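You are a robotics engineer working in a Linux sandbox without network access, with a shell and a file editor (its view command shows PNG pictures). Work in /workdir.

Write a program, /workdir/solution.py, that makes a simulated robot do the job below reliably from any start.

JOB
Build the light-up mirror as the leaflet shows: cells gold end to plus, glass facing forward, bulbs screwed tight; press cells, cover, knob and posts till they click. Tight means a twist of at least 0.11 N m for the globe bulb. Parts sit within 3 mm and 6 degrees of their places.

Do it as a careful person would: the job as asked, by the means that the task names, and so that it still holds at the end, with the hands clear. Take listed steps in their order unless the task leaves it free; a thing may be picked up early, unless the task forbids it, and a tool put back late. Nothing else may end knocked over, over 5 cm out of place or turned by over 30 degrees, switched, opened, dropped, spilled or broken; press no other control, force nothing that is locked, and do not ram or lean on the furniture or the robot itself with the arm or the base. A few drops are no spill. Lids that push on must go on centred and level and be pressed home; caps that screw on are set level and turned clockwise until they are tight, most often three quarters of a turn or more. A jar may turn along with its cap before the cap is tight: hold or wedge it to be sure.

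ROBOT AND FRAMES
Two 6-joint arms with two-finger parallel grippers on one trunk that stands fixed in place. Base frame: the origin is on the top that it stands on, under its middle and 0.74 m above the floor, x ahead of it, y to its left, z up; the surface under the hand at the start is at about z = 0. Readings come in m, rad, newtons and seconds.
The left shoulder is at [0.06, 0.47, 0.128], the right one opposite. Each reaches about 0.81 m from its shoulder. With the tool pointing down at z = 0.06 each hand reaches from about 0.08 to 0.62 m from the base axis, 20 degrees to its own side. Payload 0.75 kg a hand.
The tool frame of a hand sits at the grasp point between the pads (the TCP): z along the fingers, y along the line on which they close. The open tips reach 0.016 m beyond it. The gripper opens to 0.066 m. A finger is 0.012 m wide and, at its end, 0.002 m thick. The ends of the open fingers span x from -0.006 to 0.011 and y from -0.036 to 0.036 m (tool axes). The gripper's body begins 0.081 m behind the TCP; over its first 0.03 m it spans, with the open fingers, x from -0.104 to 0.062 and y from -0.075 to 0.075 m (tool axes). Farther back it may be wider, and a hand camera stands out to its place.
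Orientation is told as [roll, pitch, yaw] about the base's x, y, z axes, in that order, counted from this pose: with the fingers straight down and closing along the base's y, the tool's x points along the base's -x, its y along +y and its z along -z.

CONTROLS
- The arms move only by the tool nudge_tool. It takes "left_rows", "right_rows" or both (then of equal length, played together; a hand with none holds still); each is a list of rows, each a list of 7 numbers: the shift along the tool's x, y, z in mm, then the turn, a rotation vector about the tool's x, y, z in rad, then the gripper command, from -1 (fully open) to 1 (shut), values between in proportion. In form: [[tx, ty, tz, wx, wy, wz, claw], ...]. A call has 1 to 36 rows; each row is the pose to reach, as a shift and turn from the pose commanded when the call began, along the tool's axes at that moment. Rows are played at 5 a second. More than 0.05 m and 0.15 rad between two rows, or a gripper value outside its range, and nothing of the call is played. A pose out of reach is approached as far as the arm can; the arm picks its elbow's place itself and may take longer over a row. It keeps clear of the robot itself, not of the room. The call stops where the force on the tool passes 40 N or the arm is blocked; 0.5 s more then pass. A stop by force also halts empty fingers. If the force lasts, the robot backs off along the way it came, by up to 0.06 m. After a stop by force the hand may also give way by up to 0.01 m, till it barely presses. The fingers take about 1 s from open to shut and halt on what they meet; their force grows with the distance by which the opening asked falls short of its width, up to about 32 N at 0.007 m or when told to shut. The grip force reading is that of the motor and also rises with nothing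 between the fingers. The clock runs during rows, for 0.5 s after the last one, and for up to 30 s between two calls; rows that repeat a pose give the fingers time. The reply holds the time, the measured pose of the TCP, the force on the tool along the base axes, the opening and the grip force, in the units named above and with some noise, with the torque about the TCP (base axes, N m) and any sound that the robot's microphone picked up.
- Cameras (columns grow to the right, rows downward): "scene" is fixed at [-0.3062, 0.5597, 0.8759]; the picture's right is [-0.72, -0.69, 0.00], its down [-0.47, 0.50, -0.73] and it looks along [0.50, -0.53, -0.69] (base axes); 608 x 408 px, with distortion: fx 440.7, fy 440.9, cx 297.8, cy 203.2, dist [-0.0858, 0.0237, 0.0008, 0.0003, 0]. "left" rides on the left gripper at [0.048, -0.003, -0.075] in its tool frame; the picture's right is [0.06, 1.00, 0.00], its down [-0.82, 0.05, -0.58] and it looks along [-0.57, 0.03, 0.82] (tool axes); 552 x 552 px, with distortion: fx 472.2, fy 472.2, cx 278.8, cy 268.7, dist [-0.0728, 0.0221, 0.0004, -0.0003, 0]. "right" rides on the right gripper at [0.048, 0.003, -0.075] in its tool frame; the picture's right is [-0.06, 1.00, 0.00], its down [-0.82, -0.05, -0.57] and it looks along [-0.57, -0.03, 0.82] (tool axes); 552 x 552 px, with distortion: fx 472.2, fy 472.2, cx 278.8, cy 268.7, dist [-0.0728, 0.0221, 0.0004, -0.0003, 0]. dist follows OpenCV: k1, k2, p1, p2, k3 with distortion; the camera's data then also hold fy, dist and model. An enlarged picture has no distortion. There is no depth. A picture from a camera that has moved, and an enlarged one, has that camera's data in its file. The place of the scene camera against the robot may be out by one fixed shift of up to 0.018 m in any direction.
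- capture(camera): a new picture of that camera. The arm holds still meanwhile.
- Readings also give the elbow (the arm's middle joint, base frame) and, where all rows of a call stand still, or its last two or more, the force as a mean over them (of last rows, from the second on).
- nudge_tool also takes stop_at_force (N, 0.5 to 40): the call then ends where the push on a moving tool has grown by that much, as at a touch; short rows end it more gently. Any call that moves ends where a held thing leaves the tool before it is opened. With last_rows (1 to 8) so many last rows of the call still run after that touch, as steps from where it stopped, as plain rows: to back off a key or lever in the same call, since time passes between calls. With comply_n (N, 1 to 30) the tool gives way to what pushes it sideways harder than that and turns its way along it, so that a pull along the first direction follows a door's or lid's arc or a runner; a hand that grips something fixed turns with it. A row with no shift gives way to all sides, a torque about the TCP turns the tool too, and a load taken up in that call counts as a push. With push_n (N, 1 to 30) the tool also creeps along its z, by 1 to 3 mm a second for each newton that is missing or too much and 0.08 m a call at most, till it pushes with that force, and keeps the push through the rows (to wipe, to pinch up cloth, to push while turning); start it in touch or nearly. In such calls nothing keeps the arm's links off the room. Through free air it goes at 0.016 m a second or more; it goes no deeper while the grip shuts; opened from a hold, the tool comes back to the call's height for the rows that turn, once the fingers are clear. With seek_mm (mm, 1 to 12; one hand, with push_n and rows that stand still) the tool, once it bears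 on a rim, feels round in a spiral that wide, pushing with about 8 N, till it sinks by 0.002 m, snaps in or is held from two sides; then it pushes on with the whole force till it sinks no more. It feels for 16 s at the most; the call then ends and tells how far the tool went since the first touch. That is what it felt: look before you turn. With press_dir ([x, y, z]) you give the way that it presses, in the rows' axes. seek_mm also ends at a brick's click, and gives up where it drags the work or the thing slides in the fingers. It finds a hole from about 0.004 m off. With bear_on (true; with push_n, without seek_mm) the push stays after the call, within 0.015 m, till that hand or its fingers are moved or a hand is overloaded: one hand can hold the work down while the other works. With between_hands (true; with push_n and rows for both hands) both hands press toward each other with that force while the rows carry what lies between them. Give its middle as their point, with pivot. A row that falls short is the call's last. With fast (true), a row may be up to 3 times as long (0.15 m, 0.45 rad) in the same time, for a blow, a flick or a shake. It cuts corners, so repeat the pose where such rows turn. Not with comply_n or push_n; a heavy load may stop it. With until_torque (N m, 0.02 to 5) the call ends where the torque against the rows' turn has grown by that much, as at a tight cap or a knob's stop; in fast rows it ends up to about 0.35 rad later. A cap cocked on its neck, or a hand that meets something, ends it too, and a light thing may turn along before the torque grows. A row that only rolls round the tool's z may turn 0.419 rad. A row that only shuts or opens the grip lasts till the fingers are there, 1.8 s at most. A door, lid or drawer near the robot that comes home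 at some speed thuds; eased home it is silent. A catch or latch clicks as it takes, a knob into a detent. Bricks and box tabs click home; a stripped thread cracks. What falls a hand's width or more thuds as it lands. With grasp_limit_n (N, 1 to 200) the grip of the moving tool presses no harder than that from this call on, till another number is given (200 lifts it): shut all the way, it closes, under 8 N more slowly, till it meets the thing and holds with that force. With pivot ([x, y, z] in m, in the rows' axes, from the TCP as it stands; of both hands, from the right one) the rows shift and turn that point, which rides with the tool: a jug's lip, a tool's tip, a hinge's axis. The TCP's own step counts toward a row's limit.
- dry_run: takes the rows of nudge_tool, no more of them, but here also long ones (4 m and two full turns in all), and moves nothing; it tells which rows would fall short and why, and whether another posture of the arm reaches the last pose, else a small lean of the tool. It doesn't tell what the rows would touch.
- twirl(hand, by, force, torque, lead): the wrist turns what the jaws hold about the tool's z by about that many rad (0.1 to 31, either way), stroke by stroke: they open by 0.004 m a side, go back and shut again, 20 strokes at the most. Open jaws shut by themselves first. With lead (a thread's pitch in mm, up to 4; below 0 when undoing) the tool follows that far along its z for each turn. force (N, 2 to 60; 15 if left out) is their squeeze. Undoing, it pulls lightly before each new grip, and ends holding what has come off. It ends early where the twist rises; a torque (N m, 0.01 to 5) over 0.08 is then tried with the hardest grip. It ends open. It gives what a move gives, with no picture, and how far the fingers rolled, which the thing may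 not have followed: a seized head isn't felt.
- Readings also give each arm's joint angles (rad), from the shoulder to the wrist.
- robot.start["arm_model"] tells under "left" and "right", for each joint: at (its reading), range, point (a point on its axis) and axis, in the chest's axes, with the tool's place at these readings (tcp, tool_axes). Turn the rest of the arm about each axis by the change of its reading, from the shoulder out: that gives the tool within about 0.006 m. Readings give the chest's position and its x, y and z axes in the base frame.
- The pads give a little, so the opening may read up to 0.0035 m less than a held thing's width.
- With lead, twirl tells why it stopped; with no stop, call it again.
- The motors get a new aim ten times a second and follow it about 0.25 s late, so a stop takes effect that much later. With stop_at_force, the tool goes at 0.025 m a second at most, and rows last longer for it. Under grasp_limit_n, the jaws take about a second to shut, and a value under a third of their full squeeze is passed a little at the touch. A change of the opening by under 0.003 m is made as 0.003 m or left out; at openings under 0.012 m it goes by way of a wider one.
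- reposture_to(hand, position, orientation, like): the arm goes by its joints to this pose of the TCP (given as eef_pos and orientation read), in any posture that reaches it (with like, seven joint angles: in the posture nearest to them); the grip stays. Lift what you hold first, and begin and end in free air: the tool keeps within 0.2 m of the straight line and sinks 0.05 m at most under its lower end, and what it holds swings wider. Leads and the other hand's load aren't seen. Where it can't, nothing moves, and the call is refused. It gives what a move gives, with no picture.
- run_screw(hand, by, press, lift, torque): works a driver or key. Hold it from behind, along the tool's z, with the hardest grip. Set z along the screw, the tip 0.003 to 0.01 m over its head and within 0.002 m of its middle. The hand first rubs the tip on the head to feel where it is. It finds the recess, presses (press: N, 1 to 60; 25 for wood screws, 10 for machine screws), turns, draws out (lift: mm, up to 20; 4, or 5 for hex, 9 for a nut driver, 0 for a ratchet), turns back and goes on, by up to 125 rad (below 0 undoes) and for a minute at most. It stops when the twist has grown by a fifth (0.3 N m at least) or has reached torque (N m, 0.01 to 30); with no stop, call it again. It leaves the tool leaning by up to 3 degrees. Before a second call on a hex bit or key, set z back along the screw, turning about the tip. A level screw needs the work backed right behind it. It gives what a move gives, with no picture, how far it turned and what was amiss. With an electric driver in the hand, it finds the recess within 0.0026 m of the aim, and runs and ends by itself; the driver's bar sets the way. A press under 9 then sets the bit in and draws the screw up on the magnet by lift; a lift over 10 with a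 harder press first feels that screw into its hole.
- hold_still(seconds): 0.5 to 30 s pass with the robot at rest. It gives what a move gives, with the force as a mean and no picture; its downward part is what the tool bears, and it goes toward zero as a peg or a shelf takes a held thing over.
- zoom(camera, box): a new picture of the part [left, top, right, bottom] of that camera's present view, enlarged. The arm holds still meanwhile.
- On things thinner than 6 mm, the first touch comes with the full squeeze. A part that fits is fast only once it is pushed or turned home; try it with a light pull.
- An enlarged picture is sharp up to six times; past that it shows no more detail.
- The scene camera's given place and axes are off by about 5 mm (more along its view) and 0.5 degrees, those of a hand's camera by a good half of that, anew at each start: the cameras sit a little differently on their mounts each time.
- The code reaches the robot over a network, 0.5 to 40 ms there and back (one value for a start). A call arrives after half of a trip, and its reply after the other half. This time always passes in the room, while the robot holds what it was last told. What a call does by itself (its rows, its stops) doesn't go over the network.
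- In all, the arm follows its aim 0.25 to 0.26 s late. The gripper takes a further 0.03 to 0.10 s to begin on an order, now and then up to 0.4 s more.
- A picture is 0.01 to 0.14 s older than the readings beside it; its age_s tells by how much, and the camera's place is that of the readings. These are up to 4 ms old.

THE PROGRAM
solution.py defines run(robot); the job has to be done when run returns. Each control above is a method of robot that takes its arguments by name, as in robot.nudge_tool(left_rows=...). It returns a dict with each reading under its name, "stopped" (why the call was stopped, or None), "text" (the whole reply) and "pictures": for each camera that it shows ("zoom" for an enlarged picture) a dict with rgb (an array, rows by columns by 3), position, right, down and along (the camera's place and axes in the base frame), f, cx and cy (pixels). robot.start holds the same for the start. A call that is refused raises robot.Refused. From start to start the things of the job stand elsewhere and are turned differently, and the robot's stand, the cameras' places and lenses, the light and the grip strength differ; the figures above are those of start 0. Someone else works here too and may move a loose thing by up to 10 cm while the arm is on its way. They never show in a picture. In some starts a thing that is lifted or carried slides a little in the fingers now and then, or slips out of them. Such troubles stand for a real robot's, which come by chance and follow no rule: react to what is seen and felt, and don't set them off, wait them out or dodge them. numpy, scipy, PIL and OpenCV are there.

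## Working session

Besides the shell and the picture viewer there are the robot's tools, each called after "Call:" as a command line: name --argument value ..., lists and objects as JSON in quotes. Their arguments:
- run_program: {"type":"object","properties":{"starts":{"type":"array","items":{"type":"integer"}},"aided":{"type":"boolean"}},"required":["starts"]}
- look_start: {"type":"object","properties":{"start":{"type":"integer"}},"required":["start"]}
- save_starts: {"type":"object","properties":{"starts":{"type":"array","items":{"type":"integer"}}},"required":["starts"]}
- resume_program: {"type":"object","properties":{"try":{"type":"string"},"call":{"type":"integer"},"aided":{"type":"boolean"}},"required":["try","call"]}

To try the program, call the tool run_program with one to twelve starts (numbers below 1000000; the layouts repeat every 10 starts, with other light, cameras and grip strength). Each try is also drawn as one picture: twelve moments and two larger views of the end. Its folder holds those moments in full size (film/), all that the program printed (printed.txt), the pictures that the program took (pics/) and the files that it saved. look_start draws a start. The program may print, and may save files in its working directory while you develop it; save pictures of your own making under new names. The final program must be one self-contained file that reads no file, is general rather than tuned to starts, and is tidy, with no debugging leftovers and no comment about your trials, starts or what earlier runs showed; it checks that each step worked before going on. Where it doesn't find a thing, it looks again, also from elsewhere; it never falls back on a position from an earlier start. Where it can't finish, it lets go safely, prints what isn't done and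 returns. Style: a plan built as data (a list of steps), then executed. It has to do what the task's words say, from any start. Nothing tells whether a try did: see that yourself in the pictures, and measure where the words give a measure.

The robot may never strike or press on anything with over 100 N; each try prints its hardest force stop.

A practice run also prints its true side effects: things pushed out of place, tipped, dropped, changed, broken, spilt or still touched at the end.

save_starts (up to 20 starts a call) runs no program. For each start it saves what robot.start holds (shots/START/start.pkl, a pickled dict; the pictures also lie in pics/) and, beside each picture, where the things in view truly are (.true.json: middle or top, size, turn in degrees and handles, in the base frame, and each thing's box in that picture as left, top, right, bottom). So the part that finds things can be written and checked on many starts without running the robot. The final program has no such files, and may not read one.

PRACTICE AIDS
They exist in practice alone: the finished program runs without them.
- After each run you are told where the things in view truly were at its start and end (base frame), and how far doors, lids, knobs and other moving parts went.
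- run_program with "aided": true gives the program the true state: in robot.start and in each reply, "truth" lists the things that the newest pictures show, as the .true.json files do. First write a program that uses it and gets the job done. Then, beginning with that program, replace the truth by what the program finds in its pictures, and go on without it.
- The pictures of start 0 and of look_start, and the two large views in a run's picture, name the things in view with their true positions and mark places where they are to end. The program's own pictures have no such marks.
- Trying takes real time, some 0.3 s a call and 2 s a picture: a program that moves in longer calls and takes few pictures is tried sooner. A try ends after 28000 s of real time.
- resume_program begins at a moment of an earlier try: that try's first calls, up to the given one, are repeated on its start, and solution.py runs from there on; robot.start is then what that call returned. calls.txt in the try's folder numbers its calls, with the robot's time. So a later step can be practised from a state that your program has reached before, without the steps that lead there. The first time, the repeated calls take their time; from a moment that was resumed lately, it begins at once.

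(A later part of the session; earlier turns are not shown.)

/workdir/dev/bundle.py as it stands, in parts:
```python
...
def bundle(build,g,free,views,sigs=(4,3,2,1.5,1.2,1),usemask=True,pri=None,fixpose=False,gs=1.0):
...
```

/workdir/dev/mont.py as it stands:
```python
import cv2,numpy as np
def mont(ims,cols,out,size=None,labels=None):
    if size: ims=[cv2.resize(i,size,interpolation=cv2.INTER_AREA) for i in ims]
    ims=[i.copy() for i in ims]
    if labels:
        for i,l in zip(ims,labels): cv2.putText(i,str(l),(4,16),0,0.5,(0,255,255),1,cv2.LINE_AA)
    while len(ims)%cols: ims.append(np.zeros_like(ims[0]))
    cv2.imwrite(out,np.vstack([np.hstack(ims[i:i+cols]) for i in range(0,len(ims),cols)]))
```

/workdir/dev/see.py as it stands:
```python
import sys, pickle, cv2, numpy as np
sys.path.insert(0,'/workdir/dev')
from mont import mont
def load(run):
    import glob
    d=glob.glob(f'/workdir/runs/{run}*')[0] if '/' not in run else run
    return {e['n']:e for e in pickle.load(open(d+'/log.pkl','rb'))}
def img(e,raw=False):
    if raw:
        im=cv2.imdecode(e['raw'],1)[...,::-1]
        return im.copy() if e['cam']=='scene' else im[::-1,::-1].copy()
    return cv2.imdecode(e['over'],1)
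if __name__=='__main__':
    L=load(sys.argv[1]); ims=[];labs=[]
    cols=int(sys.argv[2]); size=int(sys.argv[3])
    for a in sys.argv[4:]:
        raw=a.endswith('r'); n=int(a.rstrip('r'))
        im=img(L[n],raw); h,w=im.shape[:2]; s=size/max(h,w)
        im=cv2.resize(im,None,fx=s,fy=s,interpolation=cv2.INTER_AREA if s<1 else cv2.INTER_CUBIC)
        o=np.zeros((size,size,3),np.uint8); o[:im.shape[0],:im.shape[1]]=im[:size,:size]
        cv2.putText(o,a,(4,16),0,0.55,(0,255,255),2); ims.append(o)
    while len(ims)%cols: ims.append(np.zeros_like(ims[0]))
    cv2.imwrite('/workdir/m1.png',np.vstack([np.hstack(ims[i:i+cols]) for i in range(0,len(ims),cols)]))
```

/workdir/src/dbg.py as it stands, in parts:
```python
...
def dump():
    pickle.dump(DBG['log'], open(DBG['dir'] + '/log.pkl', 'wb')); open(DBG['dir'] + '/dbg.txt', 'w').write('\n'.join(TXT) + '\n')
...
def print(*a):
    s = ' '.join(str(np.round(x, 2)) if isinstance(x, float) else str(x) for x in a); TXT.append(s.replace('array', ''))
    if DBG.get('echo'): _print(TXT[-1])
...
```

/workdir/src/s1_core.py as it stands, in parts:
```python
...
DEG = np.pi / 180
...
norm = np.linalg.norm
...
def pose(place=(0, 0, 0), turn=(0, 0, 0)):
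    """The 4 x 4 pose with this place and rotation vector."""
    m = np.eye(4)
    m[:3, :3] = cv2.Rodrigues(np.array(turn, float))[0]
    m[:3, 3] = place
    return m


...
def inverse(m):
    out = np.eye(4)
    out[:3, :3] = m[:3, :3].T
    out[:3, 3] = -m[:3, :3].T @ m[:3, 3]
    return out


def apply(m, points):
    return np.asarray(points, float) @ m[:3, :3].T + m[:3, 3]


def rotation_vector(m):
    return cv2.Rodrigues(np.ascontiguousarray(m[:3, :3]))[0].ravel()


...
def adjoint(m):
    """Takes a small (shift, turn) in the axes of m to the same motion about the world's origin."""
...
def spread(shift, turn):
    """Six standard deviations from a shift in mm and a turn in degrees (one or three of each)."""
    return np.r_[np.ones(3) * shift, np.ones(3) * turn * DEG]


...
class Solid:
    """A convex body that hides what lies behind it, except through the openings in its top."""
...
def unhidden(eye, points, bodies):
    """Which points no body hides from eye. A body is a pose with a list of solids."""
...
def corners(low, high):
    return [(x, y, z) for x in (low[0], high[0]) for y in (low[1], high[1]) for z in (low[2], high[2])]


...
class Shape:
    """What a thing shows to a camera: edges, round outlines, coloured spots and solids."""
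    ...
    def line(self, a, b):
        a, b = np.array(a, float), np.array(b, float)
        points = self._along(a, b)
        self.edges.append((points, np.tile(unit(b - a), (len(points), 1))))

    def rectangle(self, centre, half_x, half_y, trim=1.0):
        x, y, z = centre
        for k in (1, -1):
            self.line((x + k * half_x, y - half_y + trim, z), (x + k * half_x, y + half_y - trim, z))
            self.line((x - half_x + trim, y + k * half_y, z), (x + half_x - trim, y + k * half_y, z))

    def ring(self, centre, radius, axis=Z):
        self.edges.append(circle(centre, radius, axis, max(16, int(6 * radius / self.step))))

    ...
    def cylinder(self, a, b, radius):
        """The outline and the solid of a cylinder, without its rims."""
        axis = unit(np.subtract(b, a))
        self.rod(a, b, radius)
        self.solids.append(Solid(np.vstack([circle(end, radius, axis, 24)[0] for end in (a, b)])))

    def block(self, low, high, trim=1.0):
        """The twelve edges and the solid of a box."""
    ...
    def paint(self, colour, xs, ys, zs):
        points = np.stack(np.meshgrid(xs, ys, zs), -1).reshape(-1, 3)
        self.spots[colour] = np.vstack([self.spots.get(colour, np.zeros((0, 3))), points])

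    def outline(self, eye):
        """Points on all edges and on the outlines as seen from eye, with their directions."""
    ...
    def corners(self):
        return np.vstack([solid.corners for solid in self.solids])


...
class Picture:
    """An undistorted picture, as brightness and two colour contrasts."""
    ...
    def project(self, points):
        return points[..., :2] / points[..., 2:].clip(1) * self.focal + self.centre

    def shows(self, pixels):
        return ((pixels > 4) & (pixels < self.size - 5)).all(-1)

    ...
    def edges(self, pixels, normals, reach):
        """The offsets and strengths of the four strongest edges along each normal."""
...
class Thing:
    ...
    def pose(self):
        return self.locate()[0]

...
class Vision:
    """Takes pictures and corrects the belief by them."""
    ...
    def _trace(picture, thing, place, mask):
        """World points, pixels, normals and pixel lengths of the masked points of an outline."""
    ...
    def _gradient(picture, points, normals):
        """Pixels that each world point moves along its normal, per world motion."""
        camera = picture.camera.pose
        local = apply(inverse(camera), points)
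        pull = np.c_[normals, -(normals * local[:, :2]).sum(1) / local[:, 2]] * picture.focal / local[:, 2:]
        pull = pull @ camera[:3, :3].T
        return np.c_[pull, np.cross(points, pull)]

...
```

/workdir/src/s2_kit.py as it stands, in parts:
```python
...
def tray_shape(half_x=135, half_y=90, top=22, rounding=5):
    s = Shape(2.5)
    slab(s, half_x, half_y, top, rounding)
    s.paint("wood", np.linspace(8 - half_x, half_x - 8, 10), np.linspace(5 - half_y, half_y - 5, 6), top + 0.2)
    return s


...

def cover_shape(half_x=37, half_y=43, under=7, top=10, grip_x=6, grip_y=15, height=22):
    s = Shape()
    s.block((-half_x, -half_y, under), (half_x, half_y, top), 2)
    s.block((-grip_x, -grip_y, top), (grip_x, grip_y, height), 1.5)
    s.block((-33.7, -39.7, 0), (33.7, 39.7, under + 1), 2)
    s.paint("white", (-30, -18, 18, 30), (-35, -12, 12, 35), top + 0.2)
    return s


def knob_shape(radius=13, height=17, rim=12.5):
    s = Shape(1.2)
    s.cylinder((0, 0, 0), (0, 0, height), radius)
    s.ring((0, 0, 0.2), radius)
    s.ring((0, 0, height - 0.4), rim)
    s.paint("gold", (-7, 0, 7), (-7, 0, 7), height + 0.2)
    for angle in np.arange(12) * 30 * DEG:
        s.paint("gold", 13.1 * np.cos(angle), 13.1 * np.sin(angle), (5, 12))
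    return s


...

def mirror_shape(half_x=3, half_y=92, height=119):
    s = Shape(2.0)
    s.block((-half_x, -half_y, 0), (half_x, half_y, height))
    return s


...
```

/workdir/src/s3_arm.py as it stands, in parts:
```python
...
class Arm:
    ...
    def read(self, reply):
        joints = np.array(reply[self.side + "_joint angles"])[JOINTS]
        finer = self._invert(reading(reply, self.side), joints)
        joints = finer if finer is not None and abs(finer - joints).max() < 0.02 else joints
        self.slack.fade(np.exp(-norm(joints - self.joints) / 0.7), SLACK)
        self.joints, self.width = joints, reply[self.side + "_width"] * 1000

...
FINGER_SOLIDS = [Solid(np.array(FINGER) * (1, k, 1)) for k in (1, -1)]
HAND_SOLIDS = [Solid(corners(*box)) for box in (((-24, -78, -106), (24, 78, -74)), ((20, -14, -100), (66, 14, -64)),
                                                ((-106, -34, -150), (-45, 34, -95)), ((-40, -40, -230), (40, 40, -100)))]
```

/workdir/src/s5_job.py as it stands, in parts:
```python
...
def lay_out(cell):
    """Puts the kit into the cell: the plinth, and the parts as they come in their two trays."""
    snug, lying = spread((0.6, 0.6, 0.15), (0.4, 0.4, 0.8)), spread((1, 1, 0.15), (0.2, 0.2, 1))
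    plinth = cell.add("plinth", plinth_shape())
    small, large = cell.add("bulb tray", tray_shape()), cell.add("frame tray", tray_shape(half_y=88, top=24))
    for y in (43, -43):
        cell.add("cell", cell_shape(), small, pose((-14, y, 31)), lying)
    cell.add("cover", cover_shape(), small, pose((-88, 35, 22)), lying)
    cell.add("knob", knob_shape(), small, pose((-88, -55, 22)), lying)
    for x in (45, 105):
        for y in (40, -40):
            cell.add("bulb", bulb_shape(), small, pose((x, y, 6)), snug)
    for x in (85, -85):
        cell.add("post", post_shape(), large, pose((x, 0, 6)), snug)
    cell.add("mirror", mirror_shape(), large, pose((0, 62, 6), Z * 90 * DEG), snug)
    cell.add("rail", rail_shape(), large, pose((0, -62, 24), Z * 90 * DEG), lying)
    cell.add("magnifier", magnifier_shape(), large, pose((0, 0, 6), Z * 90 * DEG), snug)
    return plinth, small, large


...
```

View /workdir/m1.png

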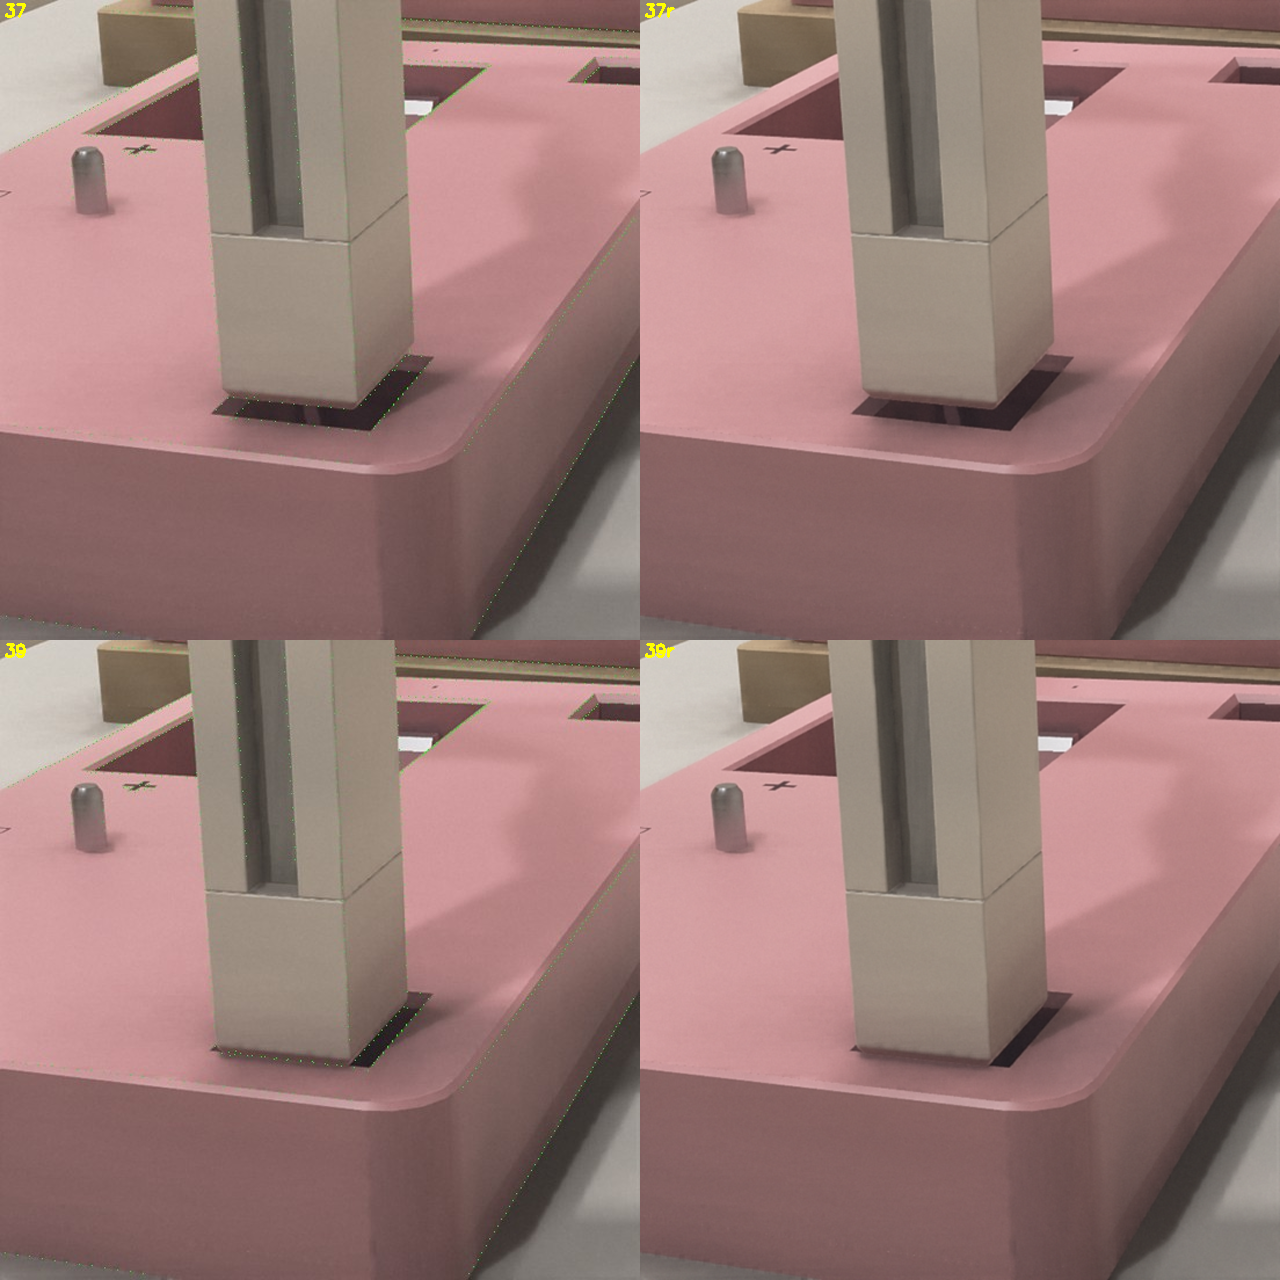

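```bash
cd /workdir; python dev/see.py 011_start2 2 640 21r 21 24r 28r; python - <<'E'
import json,glob
f=sorted(glob.glob('/workdir/shots/0/pics/*scene*.true.json'))[0]
d=json.load(open(f))
for t in (d if isinstance(d,list) else d.get('things',d)): print(t)
E
```

```text
{'name': 'mirror panel', 'centre': [0.176, 0.325, 0.066], 'size': [0.184, 0.006, 0.119], 'yaw': -6.0, 'tilt': 0, 'foot_top_z': [0.006, 0.125], 'box': [192, 278, 247, 364]}
{'name': 'bulb rail', 'centre': [0.163, 0.202, 0.04], 'size': [0.244, 0.032, 0.031], 'yaw': -6.0, 'tilt': 0, 'foot_top_z': [0.024, 0.055], 'box': [231, 259, 306, 340]}
{'name': 'round magnifier', 'centre': [0.17, 0.264, 0.055], 'size': [0.056, 0.008, 0.098], 'yaw': -6.0, 'tilt': 0, 'foot_top_z': [0.006, 0.104], 'box': [234, 291, 251, 319]}
{'name': 'blue cell', 'centre': [0.153, -0.197, 0.031], 'size': [0.065, 0.018, 0.018], 'yaw': -90.0, 'tilt': 10, 'foot_top_z': [0.02, 0.041], 'box': [364, 205, 383, 222]}
{'name': 'blue cell', 'centre': [0.153, -0.283, 0.031], 'size': [0.065, 0.018, 0.018], 'yaw': -90.0, 'tilt': 10, 'foot_top_z': [0.02, 0.041], 'box': [383, 190, 401, 207]}
{'name': 'battery cover', 'centre': [0.079, -0.205, 0.033], 'size': [0.086, 0.074, 0.022], 'yaw': -90.0, 'tilt': 0, 'foot_top_z': [0.022, 0.044], 'box': [378, 211, 413, 240]}
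{'name': 'dimmer knob', 'centre': [0.079, -0.295, 0.031], 'size': [0.026, 0.026, 0.017], 'yaw': -90.0, 'tilt': 0, 'foot_top_z': [0.022, 0.039], 'box': [412, 203, 422, 214]}
{'name': 'grooved post', 'centre': [0.085, 0.272, 0.084], 'size': [0.024, 0.02, 0.155], 'yaw': -96.0, 'tilt': 0, 'foot_top_z': [0.006, 0.161], 'box': [256, 303, 275, 349]}
{'name': 'grooved post', 'centre': [0.254, 0.255, 0.084], 'size': [0.024, 0.02, 0.155], 'yaw': -96.0, 'tilt': 0, 'foot_top_z': [0.006, 0.161], 'box': [210, 252, 231, 298]}
{'name': 'globe bulb', 'centre': [0.212, -0.2, 0.035], 'size': [0.033, 0.033, 0.057], 'yaw': -90.0, 'tilt': 0, 'foot_top_z': [0.006, 0.063], 'box': [353, 193, 365, 208]}
{'name': 'globe bulb', 'centre': [0.212, -0.28, 0.035], 'size': [0.033, 0.033, 0.057], 'yaw': -90.0, 'tilt': 0, 'foot_top_z': [0.006, 0.063], 'box': [370, 180, 382, 194]}
{'name': 'globe bulb', 'centre': [0.272, -0.2, 0.035], 'size': [0.033, 0.033, 0.057], 'yaw': -90.0, 'tilt': 0, 'foot_top_z': [0.006, 0.063], 'box': [337, 183, 348, 198]}
{'name': 'globe bulb', 'centre': [0.272, -0.28, 0.035], 'size': [0.033, 0.033, 0.057], 'yaw': -90.0, 'tilt': 0, 'foot_top_z': [0.006, 0.063], 'box': [354, 170, 365, 185]}
{'name': 'frame holder', 'centre': [0.17, 0.264, 0.012], 'size': [0.176, 0.27, 0.024], 'yaw': -96.0, 'tilt': 0, 'foot_top_z': [0.0, 0.024], 'box': [182, 268, 313, 389]}
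{'name': 'bulb holder', 'centre': [0.167, -0.24, 0.014], 'size': [0.18, 0.27, 0.027], 'yaw': -90.0, 'tilt': 0, 'foot_top_z': [0.0, 0.027], 'box': [324, 173, 424, 247]}
```

View /workdir/m1.png

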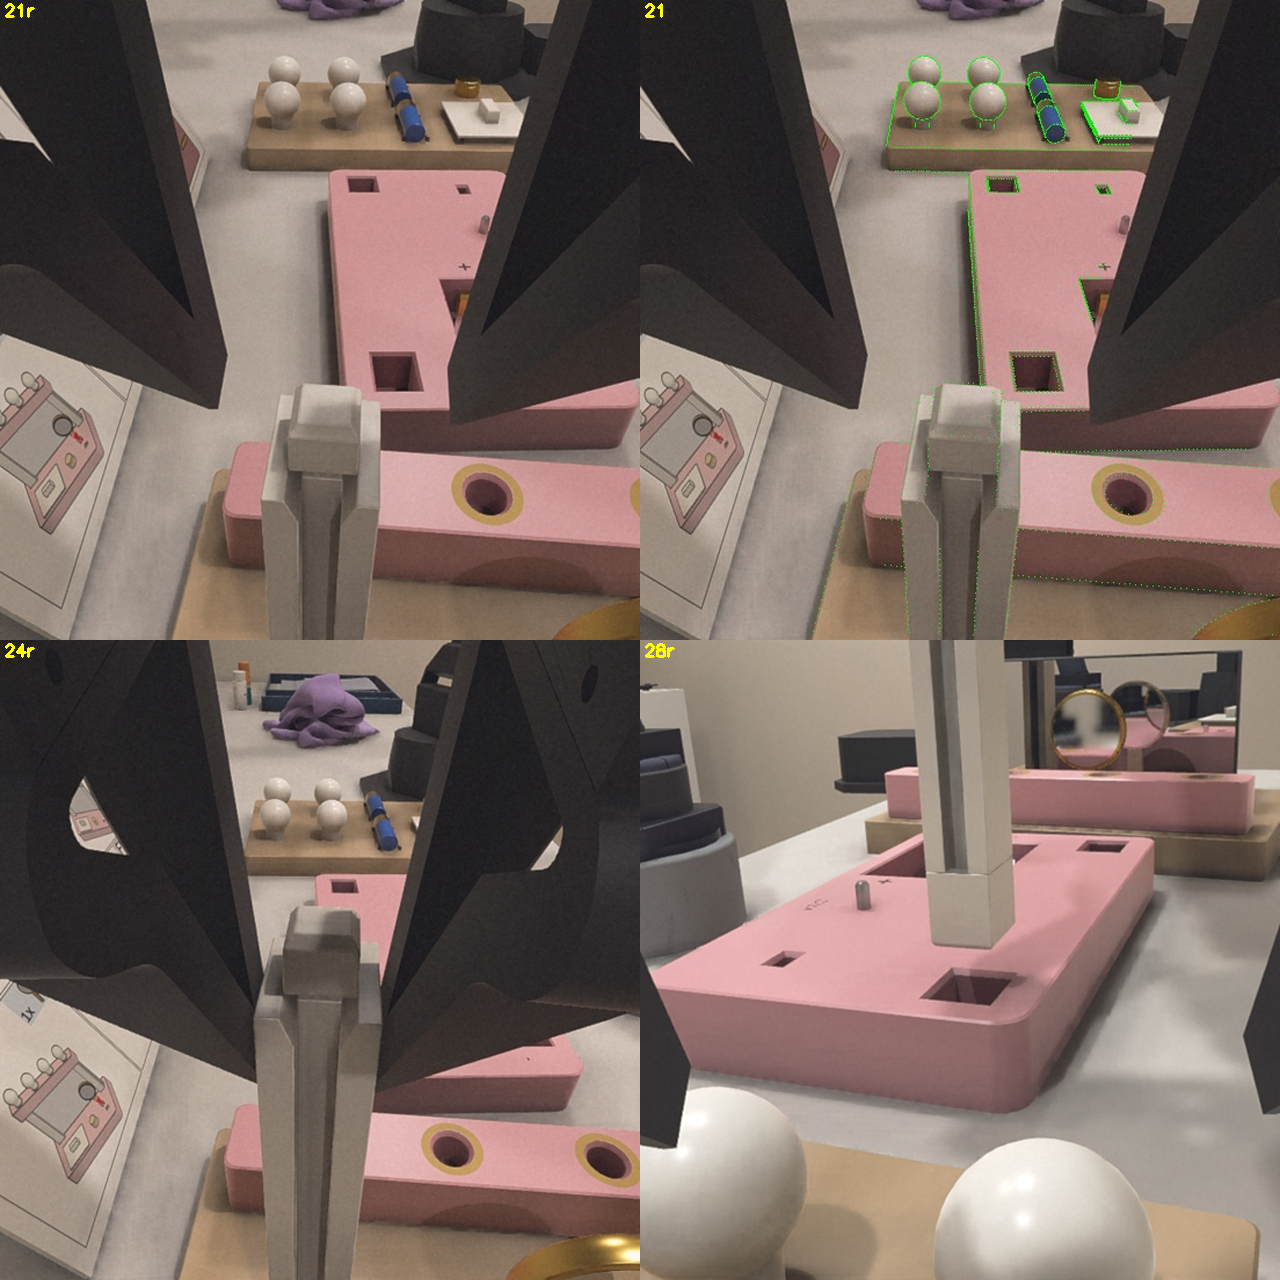

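```bash
cd /workdir; python dev/see.py 011_start0 3 500 88r 89 83r 37r 50r 114r 47r 102r 76r
```

```text
(no output)
```

View /workdir/m1.png

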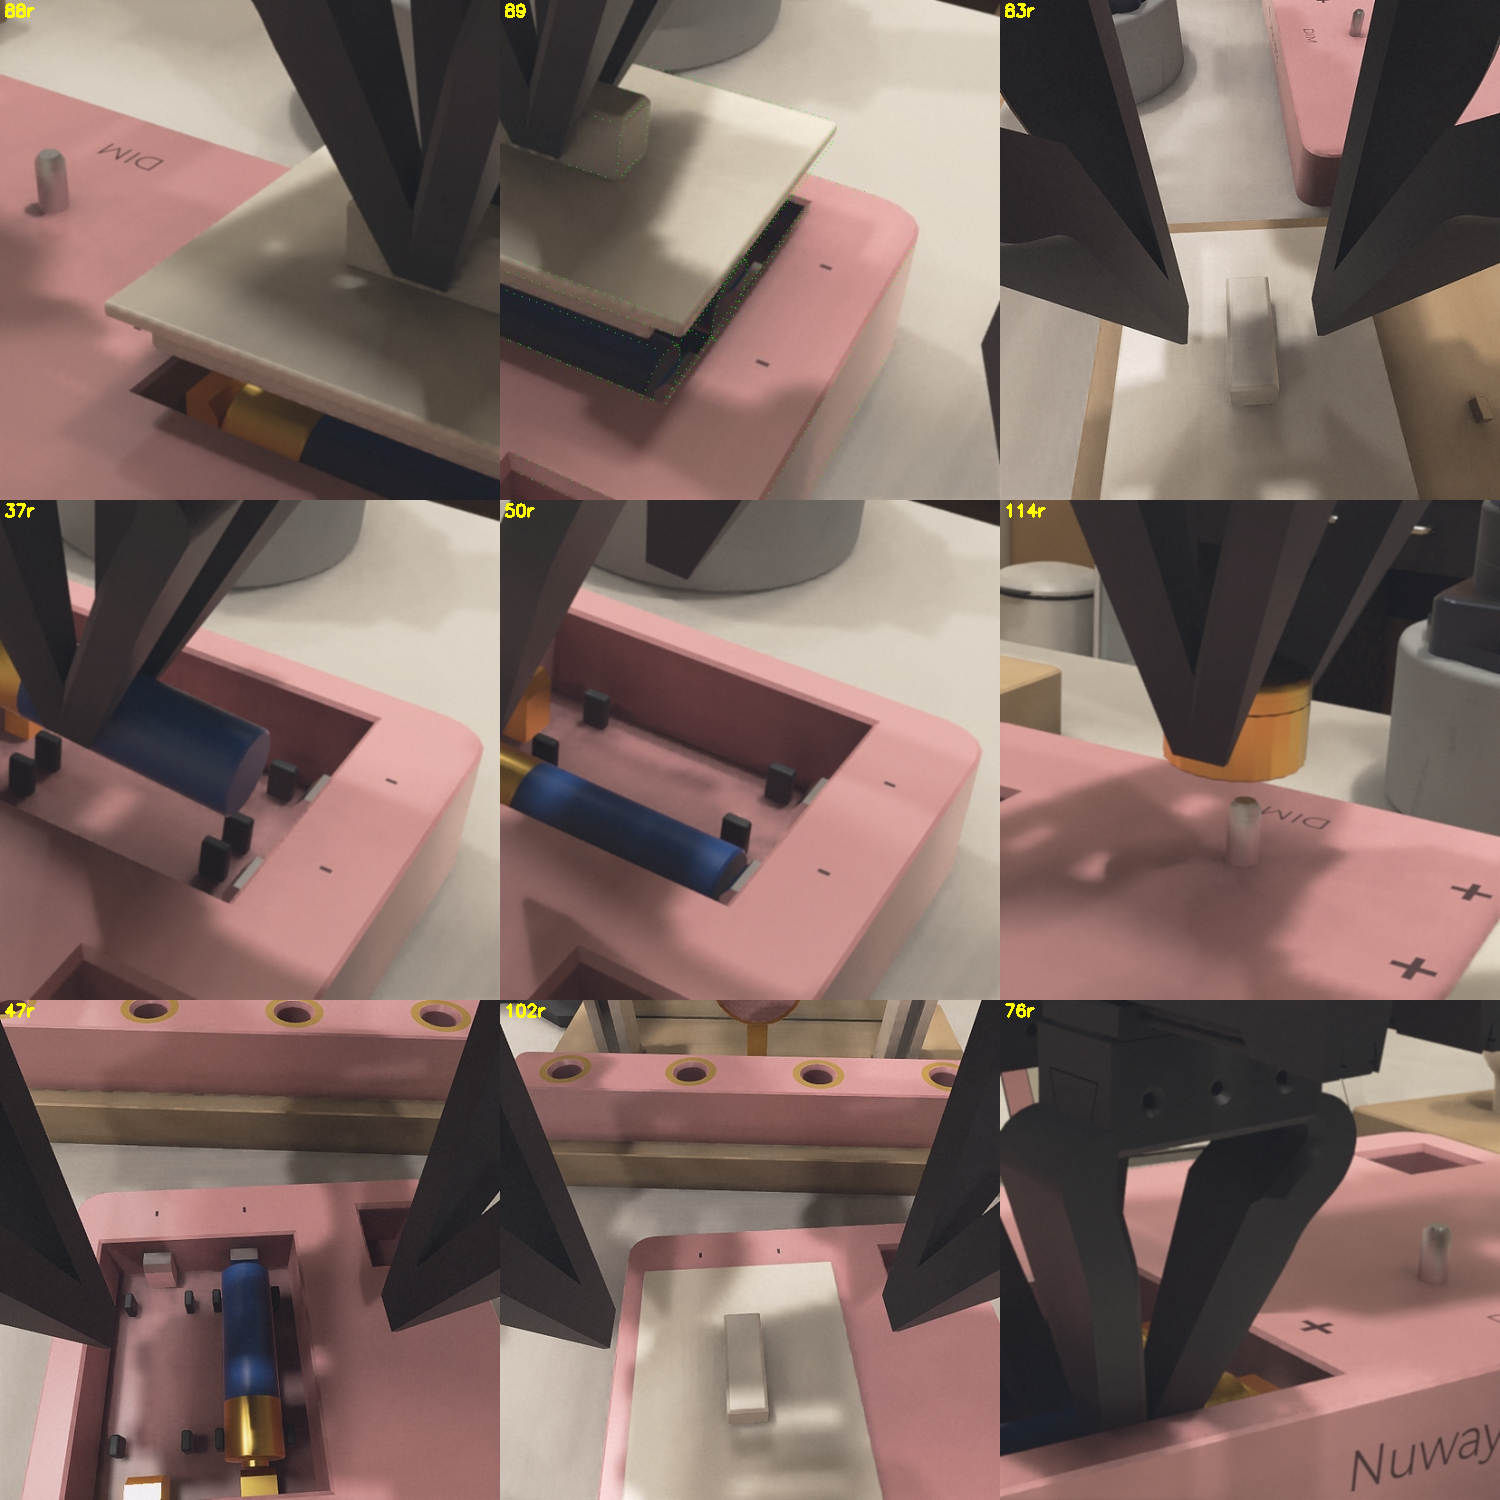

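```bash
cd /workdir; python - <<'E'
import re
p='src/s2_kit.py'; s=open(p).read()
a=s.index('def cover_shape'); b=s.index('def knob_shape')
s=s[:a]+'''def cover_shape(under=6, top=8, grip_x=6, grip_y=15, height=22, skirt_x=33.7, skirt_y=39.7, chamfer=1.5):
    s = Shape()
    s.block((-37, -43, under), (37, 43, top), 2)
    s.block((-grip_x, -grip_y, top), (grip_x, grip_y, height), 1.5)
    s.block((-skirt_x, -skirt_y, chamfer), (skirt_x, skirt_y, under + 1), 2)
    s.rectangle((0, 0, 0), skirt_x - chamfer, skirt_y - chamfer)
    s.paint("white", (-30, -18, 18, 30), (-35, -12, 12, 35), top + 0.2)
    return s


'''+s[b:]
a=s.index('def knob_shape'); b=s.index('def mirror_shape')
s=s[:a]+'''def knob_shape(radius=13, seam=12, top=16.6, rim=12.5):
    s = Shape(1.2)
    s.cylinder((0, 0, 0), (0, 0, 16), radius)
    s.ring((0, 0, 0), radius)
    s.ring((0, 0, seam), radius)
    s.ring((0, 0, top), rim)
    s.paint("gold", (-7, 0, 7), (-7, 0, 7), 17)
    for angle in np.arange(12) * 30 * DEG:
        s.paint("gold", 13.1 * np.cos(angle), 13.1 * np.sin(angle), (3, 6, 9))
    return s


def post_shape(shoulder=143, peg=6, peg_y=6, groove=3.5, mouth=6, chamfer=2, foot=1, seam=24, floor=6.5, half_x=10, half_y=12):
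    s = Shape(1.8)
    s.solids.append(Solid(corners((-half_x, -half_y, foot), (half_x, half_y, shoulder))))
    s.block((-peg, -peg_y, shoulder - 1), (peg, peg_y, 155 - chamfer))
    s.rectangle((0, 0, 155), peg - chamfer, peg_y - chamfer)
    s.rectangle((0, 0, 0), half_x - foot, half_y - foot)
    s.rectangle((0, 0, foot), half_x, half_y)
    s.rectangle((0, 0, seam), half_x, half_y)
    for k in (1, -1):
        for x in (half_x, mouth):
            s.line((k * x, -11, shoulder), (k * x, 11, shoulder))
        for y in (half_y, -half_y):
            s.line((k * half_x, y, 3), (k * half_x, y, shoulder - 1))
            s.line((k * groove, y, 28), (k * groove, y, shoulder - 12))
            s.line((k * mouth, y, shoulder), (k * half_x, y, shoulder))
    return s


'''+s[b:]
open(p,'w').write(s)
E
cat > dev/bundle2.py <<'E'
"""python dev/bundle2.py run1 run2 ... : refines the keyword defaults of the shapes"""
import sys, pickle, glob, inspect, types
exec(open('/workdir/src/s1_core.py').read()); exec(open('/workdir/src/s2_kit.py').read()); exec(open('/workdir/src/s3_arm.py').read())
np.set_printoptions(precision=2, suppress=True, linewidth=170)
FN = {'plinth': plinth_shape, 'bulb tray': tray_shape, 'frame tray': lambda: tray_shape(half_y=88, top=24), 'cell': cell_shape, 'cover': cover_shape, 'knob': knob_shape,
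      'post': post_shape, 'mirror': mirror_shape, 'rail': rail_shape, 'bulb': bulb_shape, 'magnifier': magnifier_shape}
FIXED = {'plinth', 'bulb tray', 'frame tray'}
P = {n: ({} if n in FIXED else {k: float(v.default) for k, v in inspect.signature(f).parameters.items()}) for n, f in FN.items()}
P0 = {n: dict(p) for n, p in P.items()}
keys = [(n, k) for n in P for k in P[n]]
pics, segs = [], {}
for run in [a for a in sys.argv[1:] if not a.startswith('-')]:
    for e in pickle.load(open(glob.glob(f'/workdir/runs/{run}*')[0] + '/log.pkl', 'rb')):
        if e['cam'] == 'scene' or e['raw'] is None or 'finger' in e['text']: continue
        items = []
        for i, (name, T, good, parent) in enumerate(e['things']):
            held = parent in ('left', 'right')
            key = (run, i, parent, e['tag'], tuple(e['arms'][parent == 'right'][2].round(4)) if held else 0)
            d = norm(T[:3, 3] - e['pose'][:3, 3])
            use = (good or held) and (name in FIXED or e['f'] / d > 2.0)
            if use: segs[key] = T
            items.append((name, key, T, use))
        if any(u and n not in FIXED for n, _, _, u in items): pics.append(dict(e=e, items=items, C=e['pose'].copy()))
sk = {k: i for i, k in enumerate(segs)}
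N = len(keys) + 6 * len(pics) + 6 * len(segs); print(len(pics), len(segs), N)
S0 = {k: v.copy() for k, v in segs.items()}
for band in (1.0, 0.7, 0.5, 0.35, 0.25, 0.2, 0.2):
    shapes = {n: FN[n](**P[n]) for n in P}
    pert = {(n, k): FN[n](**{**P[n], k: P[n][k] + 1e-4}) for n, k in keys}
    H, g, tot = np.zeros((N, N), np.float64), np.zeros(N), [0, 0]
    for pi, p in enumerate(pics):
        e, C = p['e'], p['C']
        if 'masks' not in p:
            bodies = [(T, shapes[n].solids) for n, _, T, _ in p['items']]
            for j, (m, w, _) in enumerate(e['arms']):
                bodies += [(m @ pose(Y * k * w / 2), [s]) for k, s in zip((1, -1), FINGER_SOLIDS)]
                if ('left', 'right')[j] != e['cam']: bodies.append((m, HAND_SOLIDS))
            p['other'] = bodies[len(p['items']):]
        pic = Picture(types.SimpleNamespace(pose=C), dict(rgb=cv2.imdecode(e['raw'], 1), f=e['f'], cx=e['c'][0], cy=e['c'][1]))
        bodies = [(segs.get(k, T), shapes[n].solids) for n, k, T, _ in p['items']] + p['other']
        for n, key, _, use in p['items']:
            if not use: continue
            T = segs[key]; eye = apply(inverse(T), C[:3, 3]); own, _ = shapes[n].outline(eye)
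            loc = apply(inverse(C) @ T, own); m = (loc[:, 2] > 30) & pic.shows(pic.project(loc))
            m[m] = unhidden(C[:3, 3], apply(T, own[m]), bodies)
            if m.sum() < 8: continue
            pts, px, nr, ln = Vision._trace(pic, types.SimpleNamespace(shape=shapes[n]), T, m)
            G = Vision._gradient(pic, pts, nr)
            b = max(1.0, band * e['f'] / np.median(loc[m, 2]))
            off, st = pic.edges(px, nr, int(2.5 * b) + 1)
            sh = st * np.exp(-0.5 * (off / b) ** 2); tr = sh.sum(1) / (sh.sum(1) + 0.01); r = (sh * off).sum(1) / (sh.sum(1) + 1e-12)
            w = tr * (ln / 4).clip(0, 1) / (4 * b * b)
            cols, idx = [], []
            for k in P[n]:
                o2 = pert[n, k].outline(eye)[0]
                cols.append(((o2 - own)[m] @ T[:3, :3].T * G[:, :3]).sum(1) / 1e-4 if len(o2) == len(own) else np.zeros(m.sum())); idx.append(keys.index((n, k)))
            J = np.c_[np.array(cols).T.reshape(m.sum(), -1), -G @ adjoint(C), G @ adjoint(T)]
            idx += list(len(keys) + 6 * pi + np.arange(6)) + list(len(keys) + 6 * (len(pics) + sk[key]) + np.arange(6))
            H[np.ix_(idx, idx)] += J.T @ (J * w[:, None]); g[idx] += J.T @ (w * r); tot[0] += (tr * r * r).sum(); tot[1] += tr.sum()
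    def d6(A, B): d = inverse(A) @ B; return np.r_[d[:3, 3], rotation_vector(d)]
    sig = np.r_[np.full(len(keys), 1.5), np.tile(spread(1.5, 0.5), len(pics)), np.concatenate([spread(1.5, 1.0) if k[1] > 2 else spread((1, 1, .01), (.01, .01, .5)) for k in segs])]
    cur = np.r_[[P[n][k] - P0[n][k] for n, k in keys], np.concatenate([d6(p['e']['pose'], p['C']) for p in pics]), np.concatenate([d6(S0[k], segs[k]) for k in segs])]
    H[np.arange(N), np.arange(N)] += 1 / sig ** 2; g -= cur / sig ** 2
    import scipy.linalg
    f = scipy.linalg.cho_factor(H, overwrite_a=True); dx = 1.4 * scipy.linalg.cho_solve(f, g)
    sd = np.sqrt(np.diag(scipy.linalg.cho_solve(f, np.eye(N)[:, :len(keys)])[:len(keys)]))
    for i, (n, k) in enumerate(keys): P[n][k] += dx[i]
    for pi, p in enumerate(pics): d = dx[len(keys) + 6 * pi:][:6]; p['C'] = p['C'] @ pose(d[:3], d[3:])
    for k, i in sk.items(): d = dx[len(keys) + 6 * (len(pics) + i):][:6]; segs[k] = segs[k] @ pose(d[:3], d[3:])
    print(band, round((tot[0] / tot[1]) ** .5, 2), int(tot[1]), flush=True)
for n in P:
    if P[n]: print(n, ', '.join(f'{k}={v:.2f}({sd[keys.index((n, k))]:.2f})' for k, v in P[n].items()))
plinth = {(k[0], k[3]): T for k, T in segs.items() if k[1] == 0}
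seen = defaultdict(list)
for k, T in segs.items():
    if k[2] in ('plinth', 'rail') and (k[0], k[3]) in plinth: seen[k[0], k[1]].append(d6(plinth[k[0], k[3]], T) * (1, 1, 1, 57, 57, 57))
    if k[2] in ('bulb tray', 'frame tray'): seen['z in tray', k[1]].append(T[2:3, 3])
for k, v in seen.items(): print(k, np.median(v, 0), end='; ' if k[0] == 'z in tray' else '\n')
pickle.dump((P, [(p['e']['n'], p['C'], [(n, segs.get(k, T)) for n, k, T, _ in p['items']]) for p in pics]), open('/tmp/bundle.pkl', 'wb'))
E
export OMP_NUM_THREADS=1 OPENBLAS_NUM_THREADS=1; time python dev/bundle2.py 011_start0 011_start2
```

```text
131 94 1396
1.0 1.85 68329
0.7 1.18 67983
0.5 0.94 66579
0.35 0.79 64995
0.25 0.71 63558
0.2 0.66 63102
0.2 0.65 63276
cell radius=8.89(0.01), minus=32.40(0.32), band=-14.16(0.33), plus=-30.72(0.33)
cover under=7.58(0.34), top=9.35(0.34), grip_x=5.93(0.03), grip_y=15.57(0.05), height=22.56(0.34), skirt_x=30.06(0.34), skirt_y=39.15(0.20), chamfer=0.07(0.14)
knob radius=12.81(0.04), seam=12.02(0.07), top=15.97(0.08), rim=12.16(0.04)
post shoulder=144.07(0.13), peg=5.97(0.04), peg_y=6.29(0.09), groove=3.58(0.02), mouth=6.18(0.06), chamfer=1.68(0.06), foot=0.33(0.09), seam=23.87(0.09), floor=6.50(1.50), half_x=9.86(0.02), half_y=12.01(0.06)
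mirror half_x=3.00(1.50), half_y=92.00(1.50), height=119.00(1.50)
rail top=30.26(0.15), pitch=60.19(0.19), outer=10.13(0.12), inner=8.11(0.14), rounding=5.00(1.50)
bulb centre=40.65(0.62), radius=16.42(0.10), stem=6.62(0.39), neck=20.00(1.50), foot=1.00(1.50)
magnifier centre=69.69(1.30), radius=27.78(0.95), half=4.03(0.13), glass=25.00(1.50), stem_x=3.00(1.50), stem_y=6.00(1.50)
('z in tray', 3) [30.49]; ('z in tray', 5) [22.1]; ('z in tray', 7) [6.03]; ('z in tray', 14) [24.51]; ('011_start0', 3) [-9.12 62.22 14.92 -0.51  0.15 -0.79]
('z in tray', 4) [30.64]; ('z in tray', 6) [22.72]; ('z in tray', 8) [6.78]; ('z in tray', 9) [5.6]; ('011_start0', 4) [-40.97  62.19  15.24  -1.14   0.05   0.19]
('011_start0', 5) [-25.11  61.98  23.01   0.25   0.22   0.04]
('011_start0', 6) [-30.01 -29.88  30.91  -1.51   0.85  -0.06]
('z in tray', 11) [5.46]; ('z in tray', 15) [5.59]; 
real	0m54.497s
user	0m53.966s
sys	0m0.396s
```

```bash
cd /workdir; python - <<'E'
import json,glob,numpy as np
for n in range(10):
    T={}
    for f in sorted(glob.glob(f'/workdir/shots/{n}/pics/*.true.json')):
        d=json.load(open(f))
        for t in (d if isinstance(d,list) else d.get('things',d)): T[(t['name'],tuple(t['centre']))]=t
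    print(n,' '.join(f"{t['name'].split()[-1][:4]}:{t['yaw']:.0f}" for t in sorted(T.values(),key=lambda t:t['name']) if t['name'].split()[-1] in ('cell','panel','magnifier','holder','cover','rail','plinth','base')), [ (t['name'][:5],t['centre'][:2]) for t in T.values() if 'holder' in t['name'] or 'plinth' in t['name'] or 'base' in t['name']])
E
head -5 runs/011_start2/calls.txt | cut -c1-200; wc -l runs/011_start2/calls.txt; ls runs/011_start2 runs/011_start2/film; cat build.sh
```

```text
0 cove:-90 cell:-90 cell:-90 hold:-90 rail:-6 hold:-96 pane:-6 magn:-6 [('frame', [0.17, 0.264]), ('bulb ', [0.167, -0.24])]
1 cove:-92 cell:-92 cell:-92 hold:-92 rail:13 hold:-77 pane:13 magn:13 [('frame', [0.175, 0.28]), ('bulb ', [0.169, -0.262])]
2 cove:-90 cell:-90 cell:-90 hold:-90 rail:-6 hold:-96 pane:-6 magn:-6 [('bulb ', [0.179, -0.272]), ('frame', [0.178, 0.252])]
3 cove:-96 cell:-96 cell:-96 hold:-96 rail:2 hold:-88 pane:2 magn:2 [('bulb ', [0.172, -0.256]), ('frame', [0.149, 0.249])]
4 cove:-95 cell:-95 cell:-95 hold:-95 rail:-4 hold:-94 pane:-4 magn:-4 [('bulb ', [0.179, -0.262]), ('frame', [0.141, 0.239])]
5 cove:-86 cell:-86 cell:-86 hold:-86 rail:16 hold:-74 pane:16 magn:16 [('frame', [0.172, 0.278]), ('bulb ', [0.177, -0.266])]
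6 cove:-94 cell:-94 cell:-94 hold:-94 rail:20 hold:-70 pane:20 magn:20 [('bulb ', [0.179, -0.242]), ('frame', [0.168, 0.275])]
7 cove:-96 cell:-96 cell:-96 hold:-96 rail:4 hold:-86 pane:4 magn:4 [('bulb ', [0.174, -0.254]), ('frame', [0.175, 0.264])]
8 cove:-89 cell:-89 cell:-89 hold:-89 rail:-2 hold:-92 pane:-2 magn:-2 [('bulb ', [0.178, -0.273]), ('frame', [0.18, 0.271])]
9 cove:-90 cell:-90 cell:-90 hold:-90 rail:-7 hold:-97 pane:-7 magn:-7 [('bulb ', [0.182, -0.267]), ('frame', [0.151, 0.244])]
1 0.1 s zoom
2 17.6 s nudge_tool
3 17.7 s zoom
4 19.1 s nudge_tool
5 19.2 s zoom
91 runs/011_start2/calls.txt
runs/011_start2:
calls.txt
dbg.txt
film
film.png
log.pkl
pics
printed.txt
solution.py

runs/011_start2/film:
00_0s.png
01_23s.png
02_40s.png
03_56s.png
04_69s.png
05_87s.png
06_108s.png
07_122s.png
08_142s.png
09_161s.png
10_179s.png
11_193s.png
#!/bin/sh
# build.sh            -> final solution.py ; build.sh a.py b.py -> with dev files appended
cd /workdir; cat src/s[0-9]_*.py "$@" > solution.py
```

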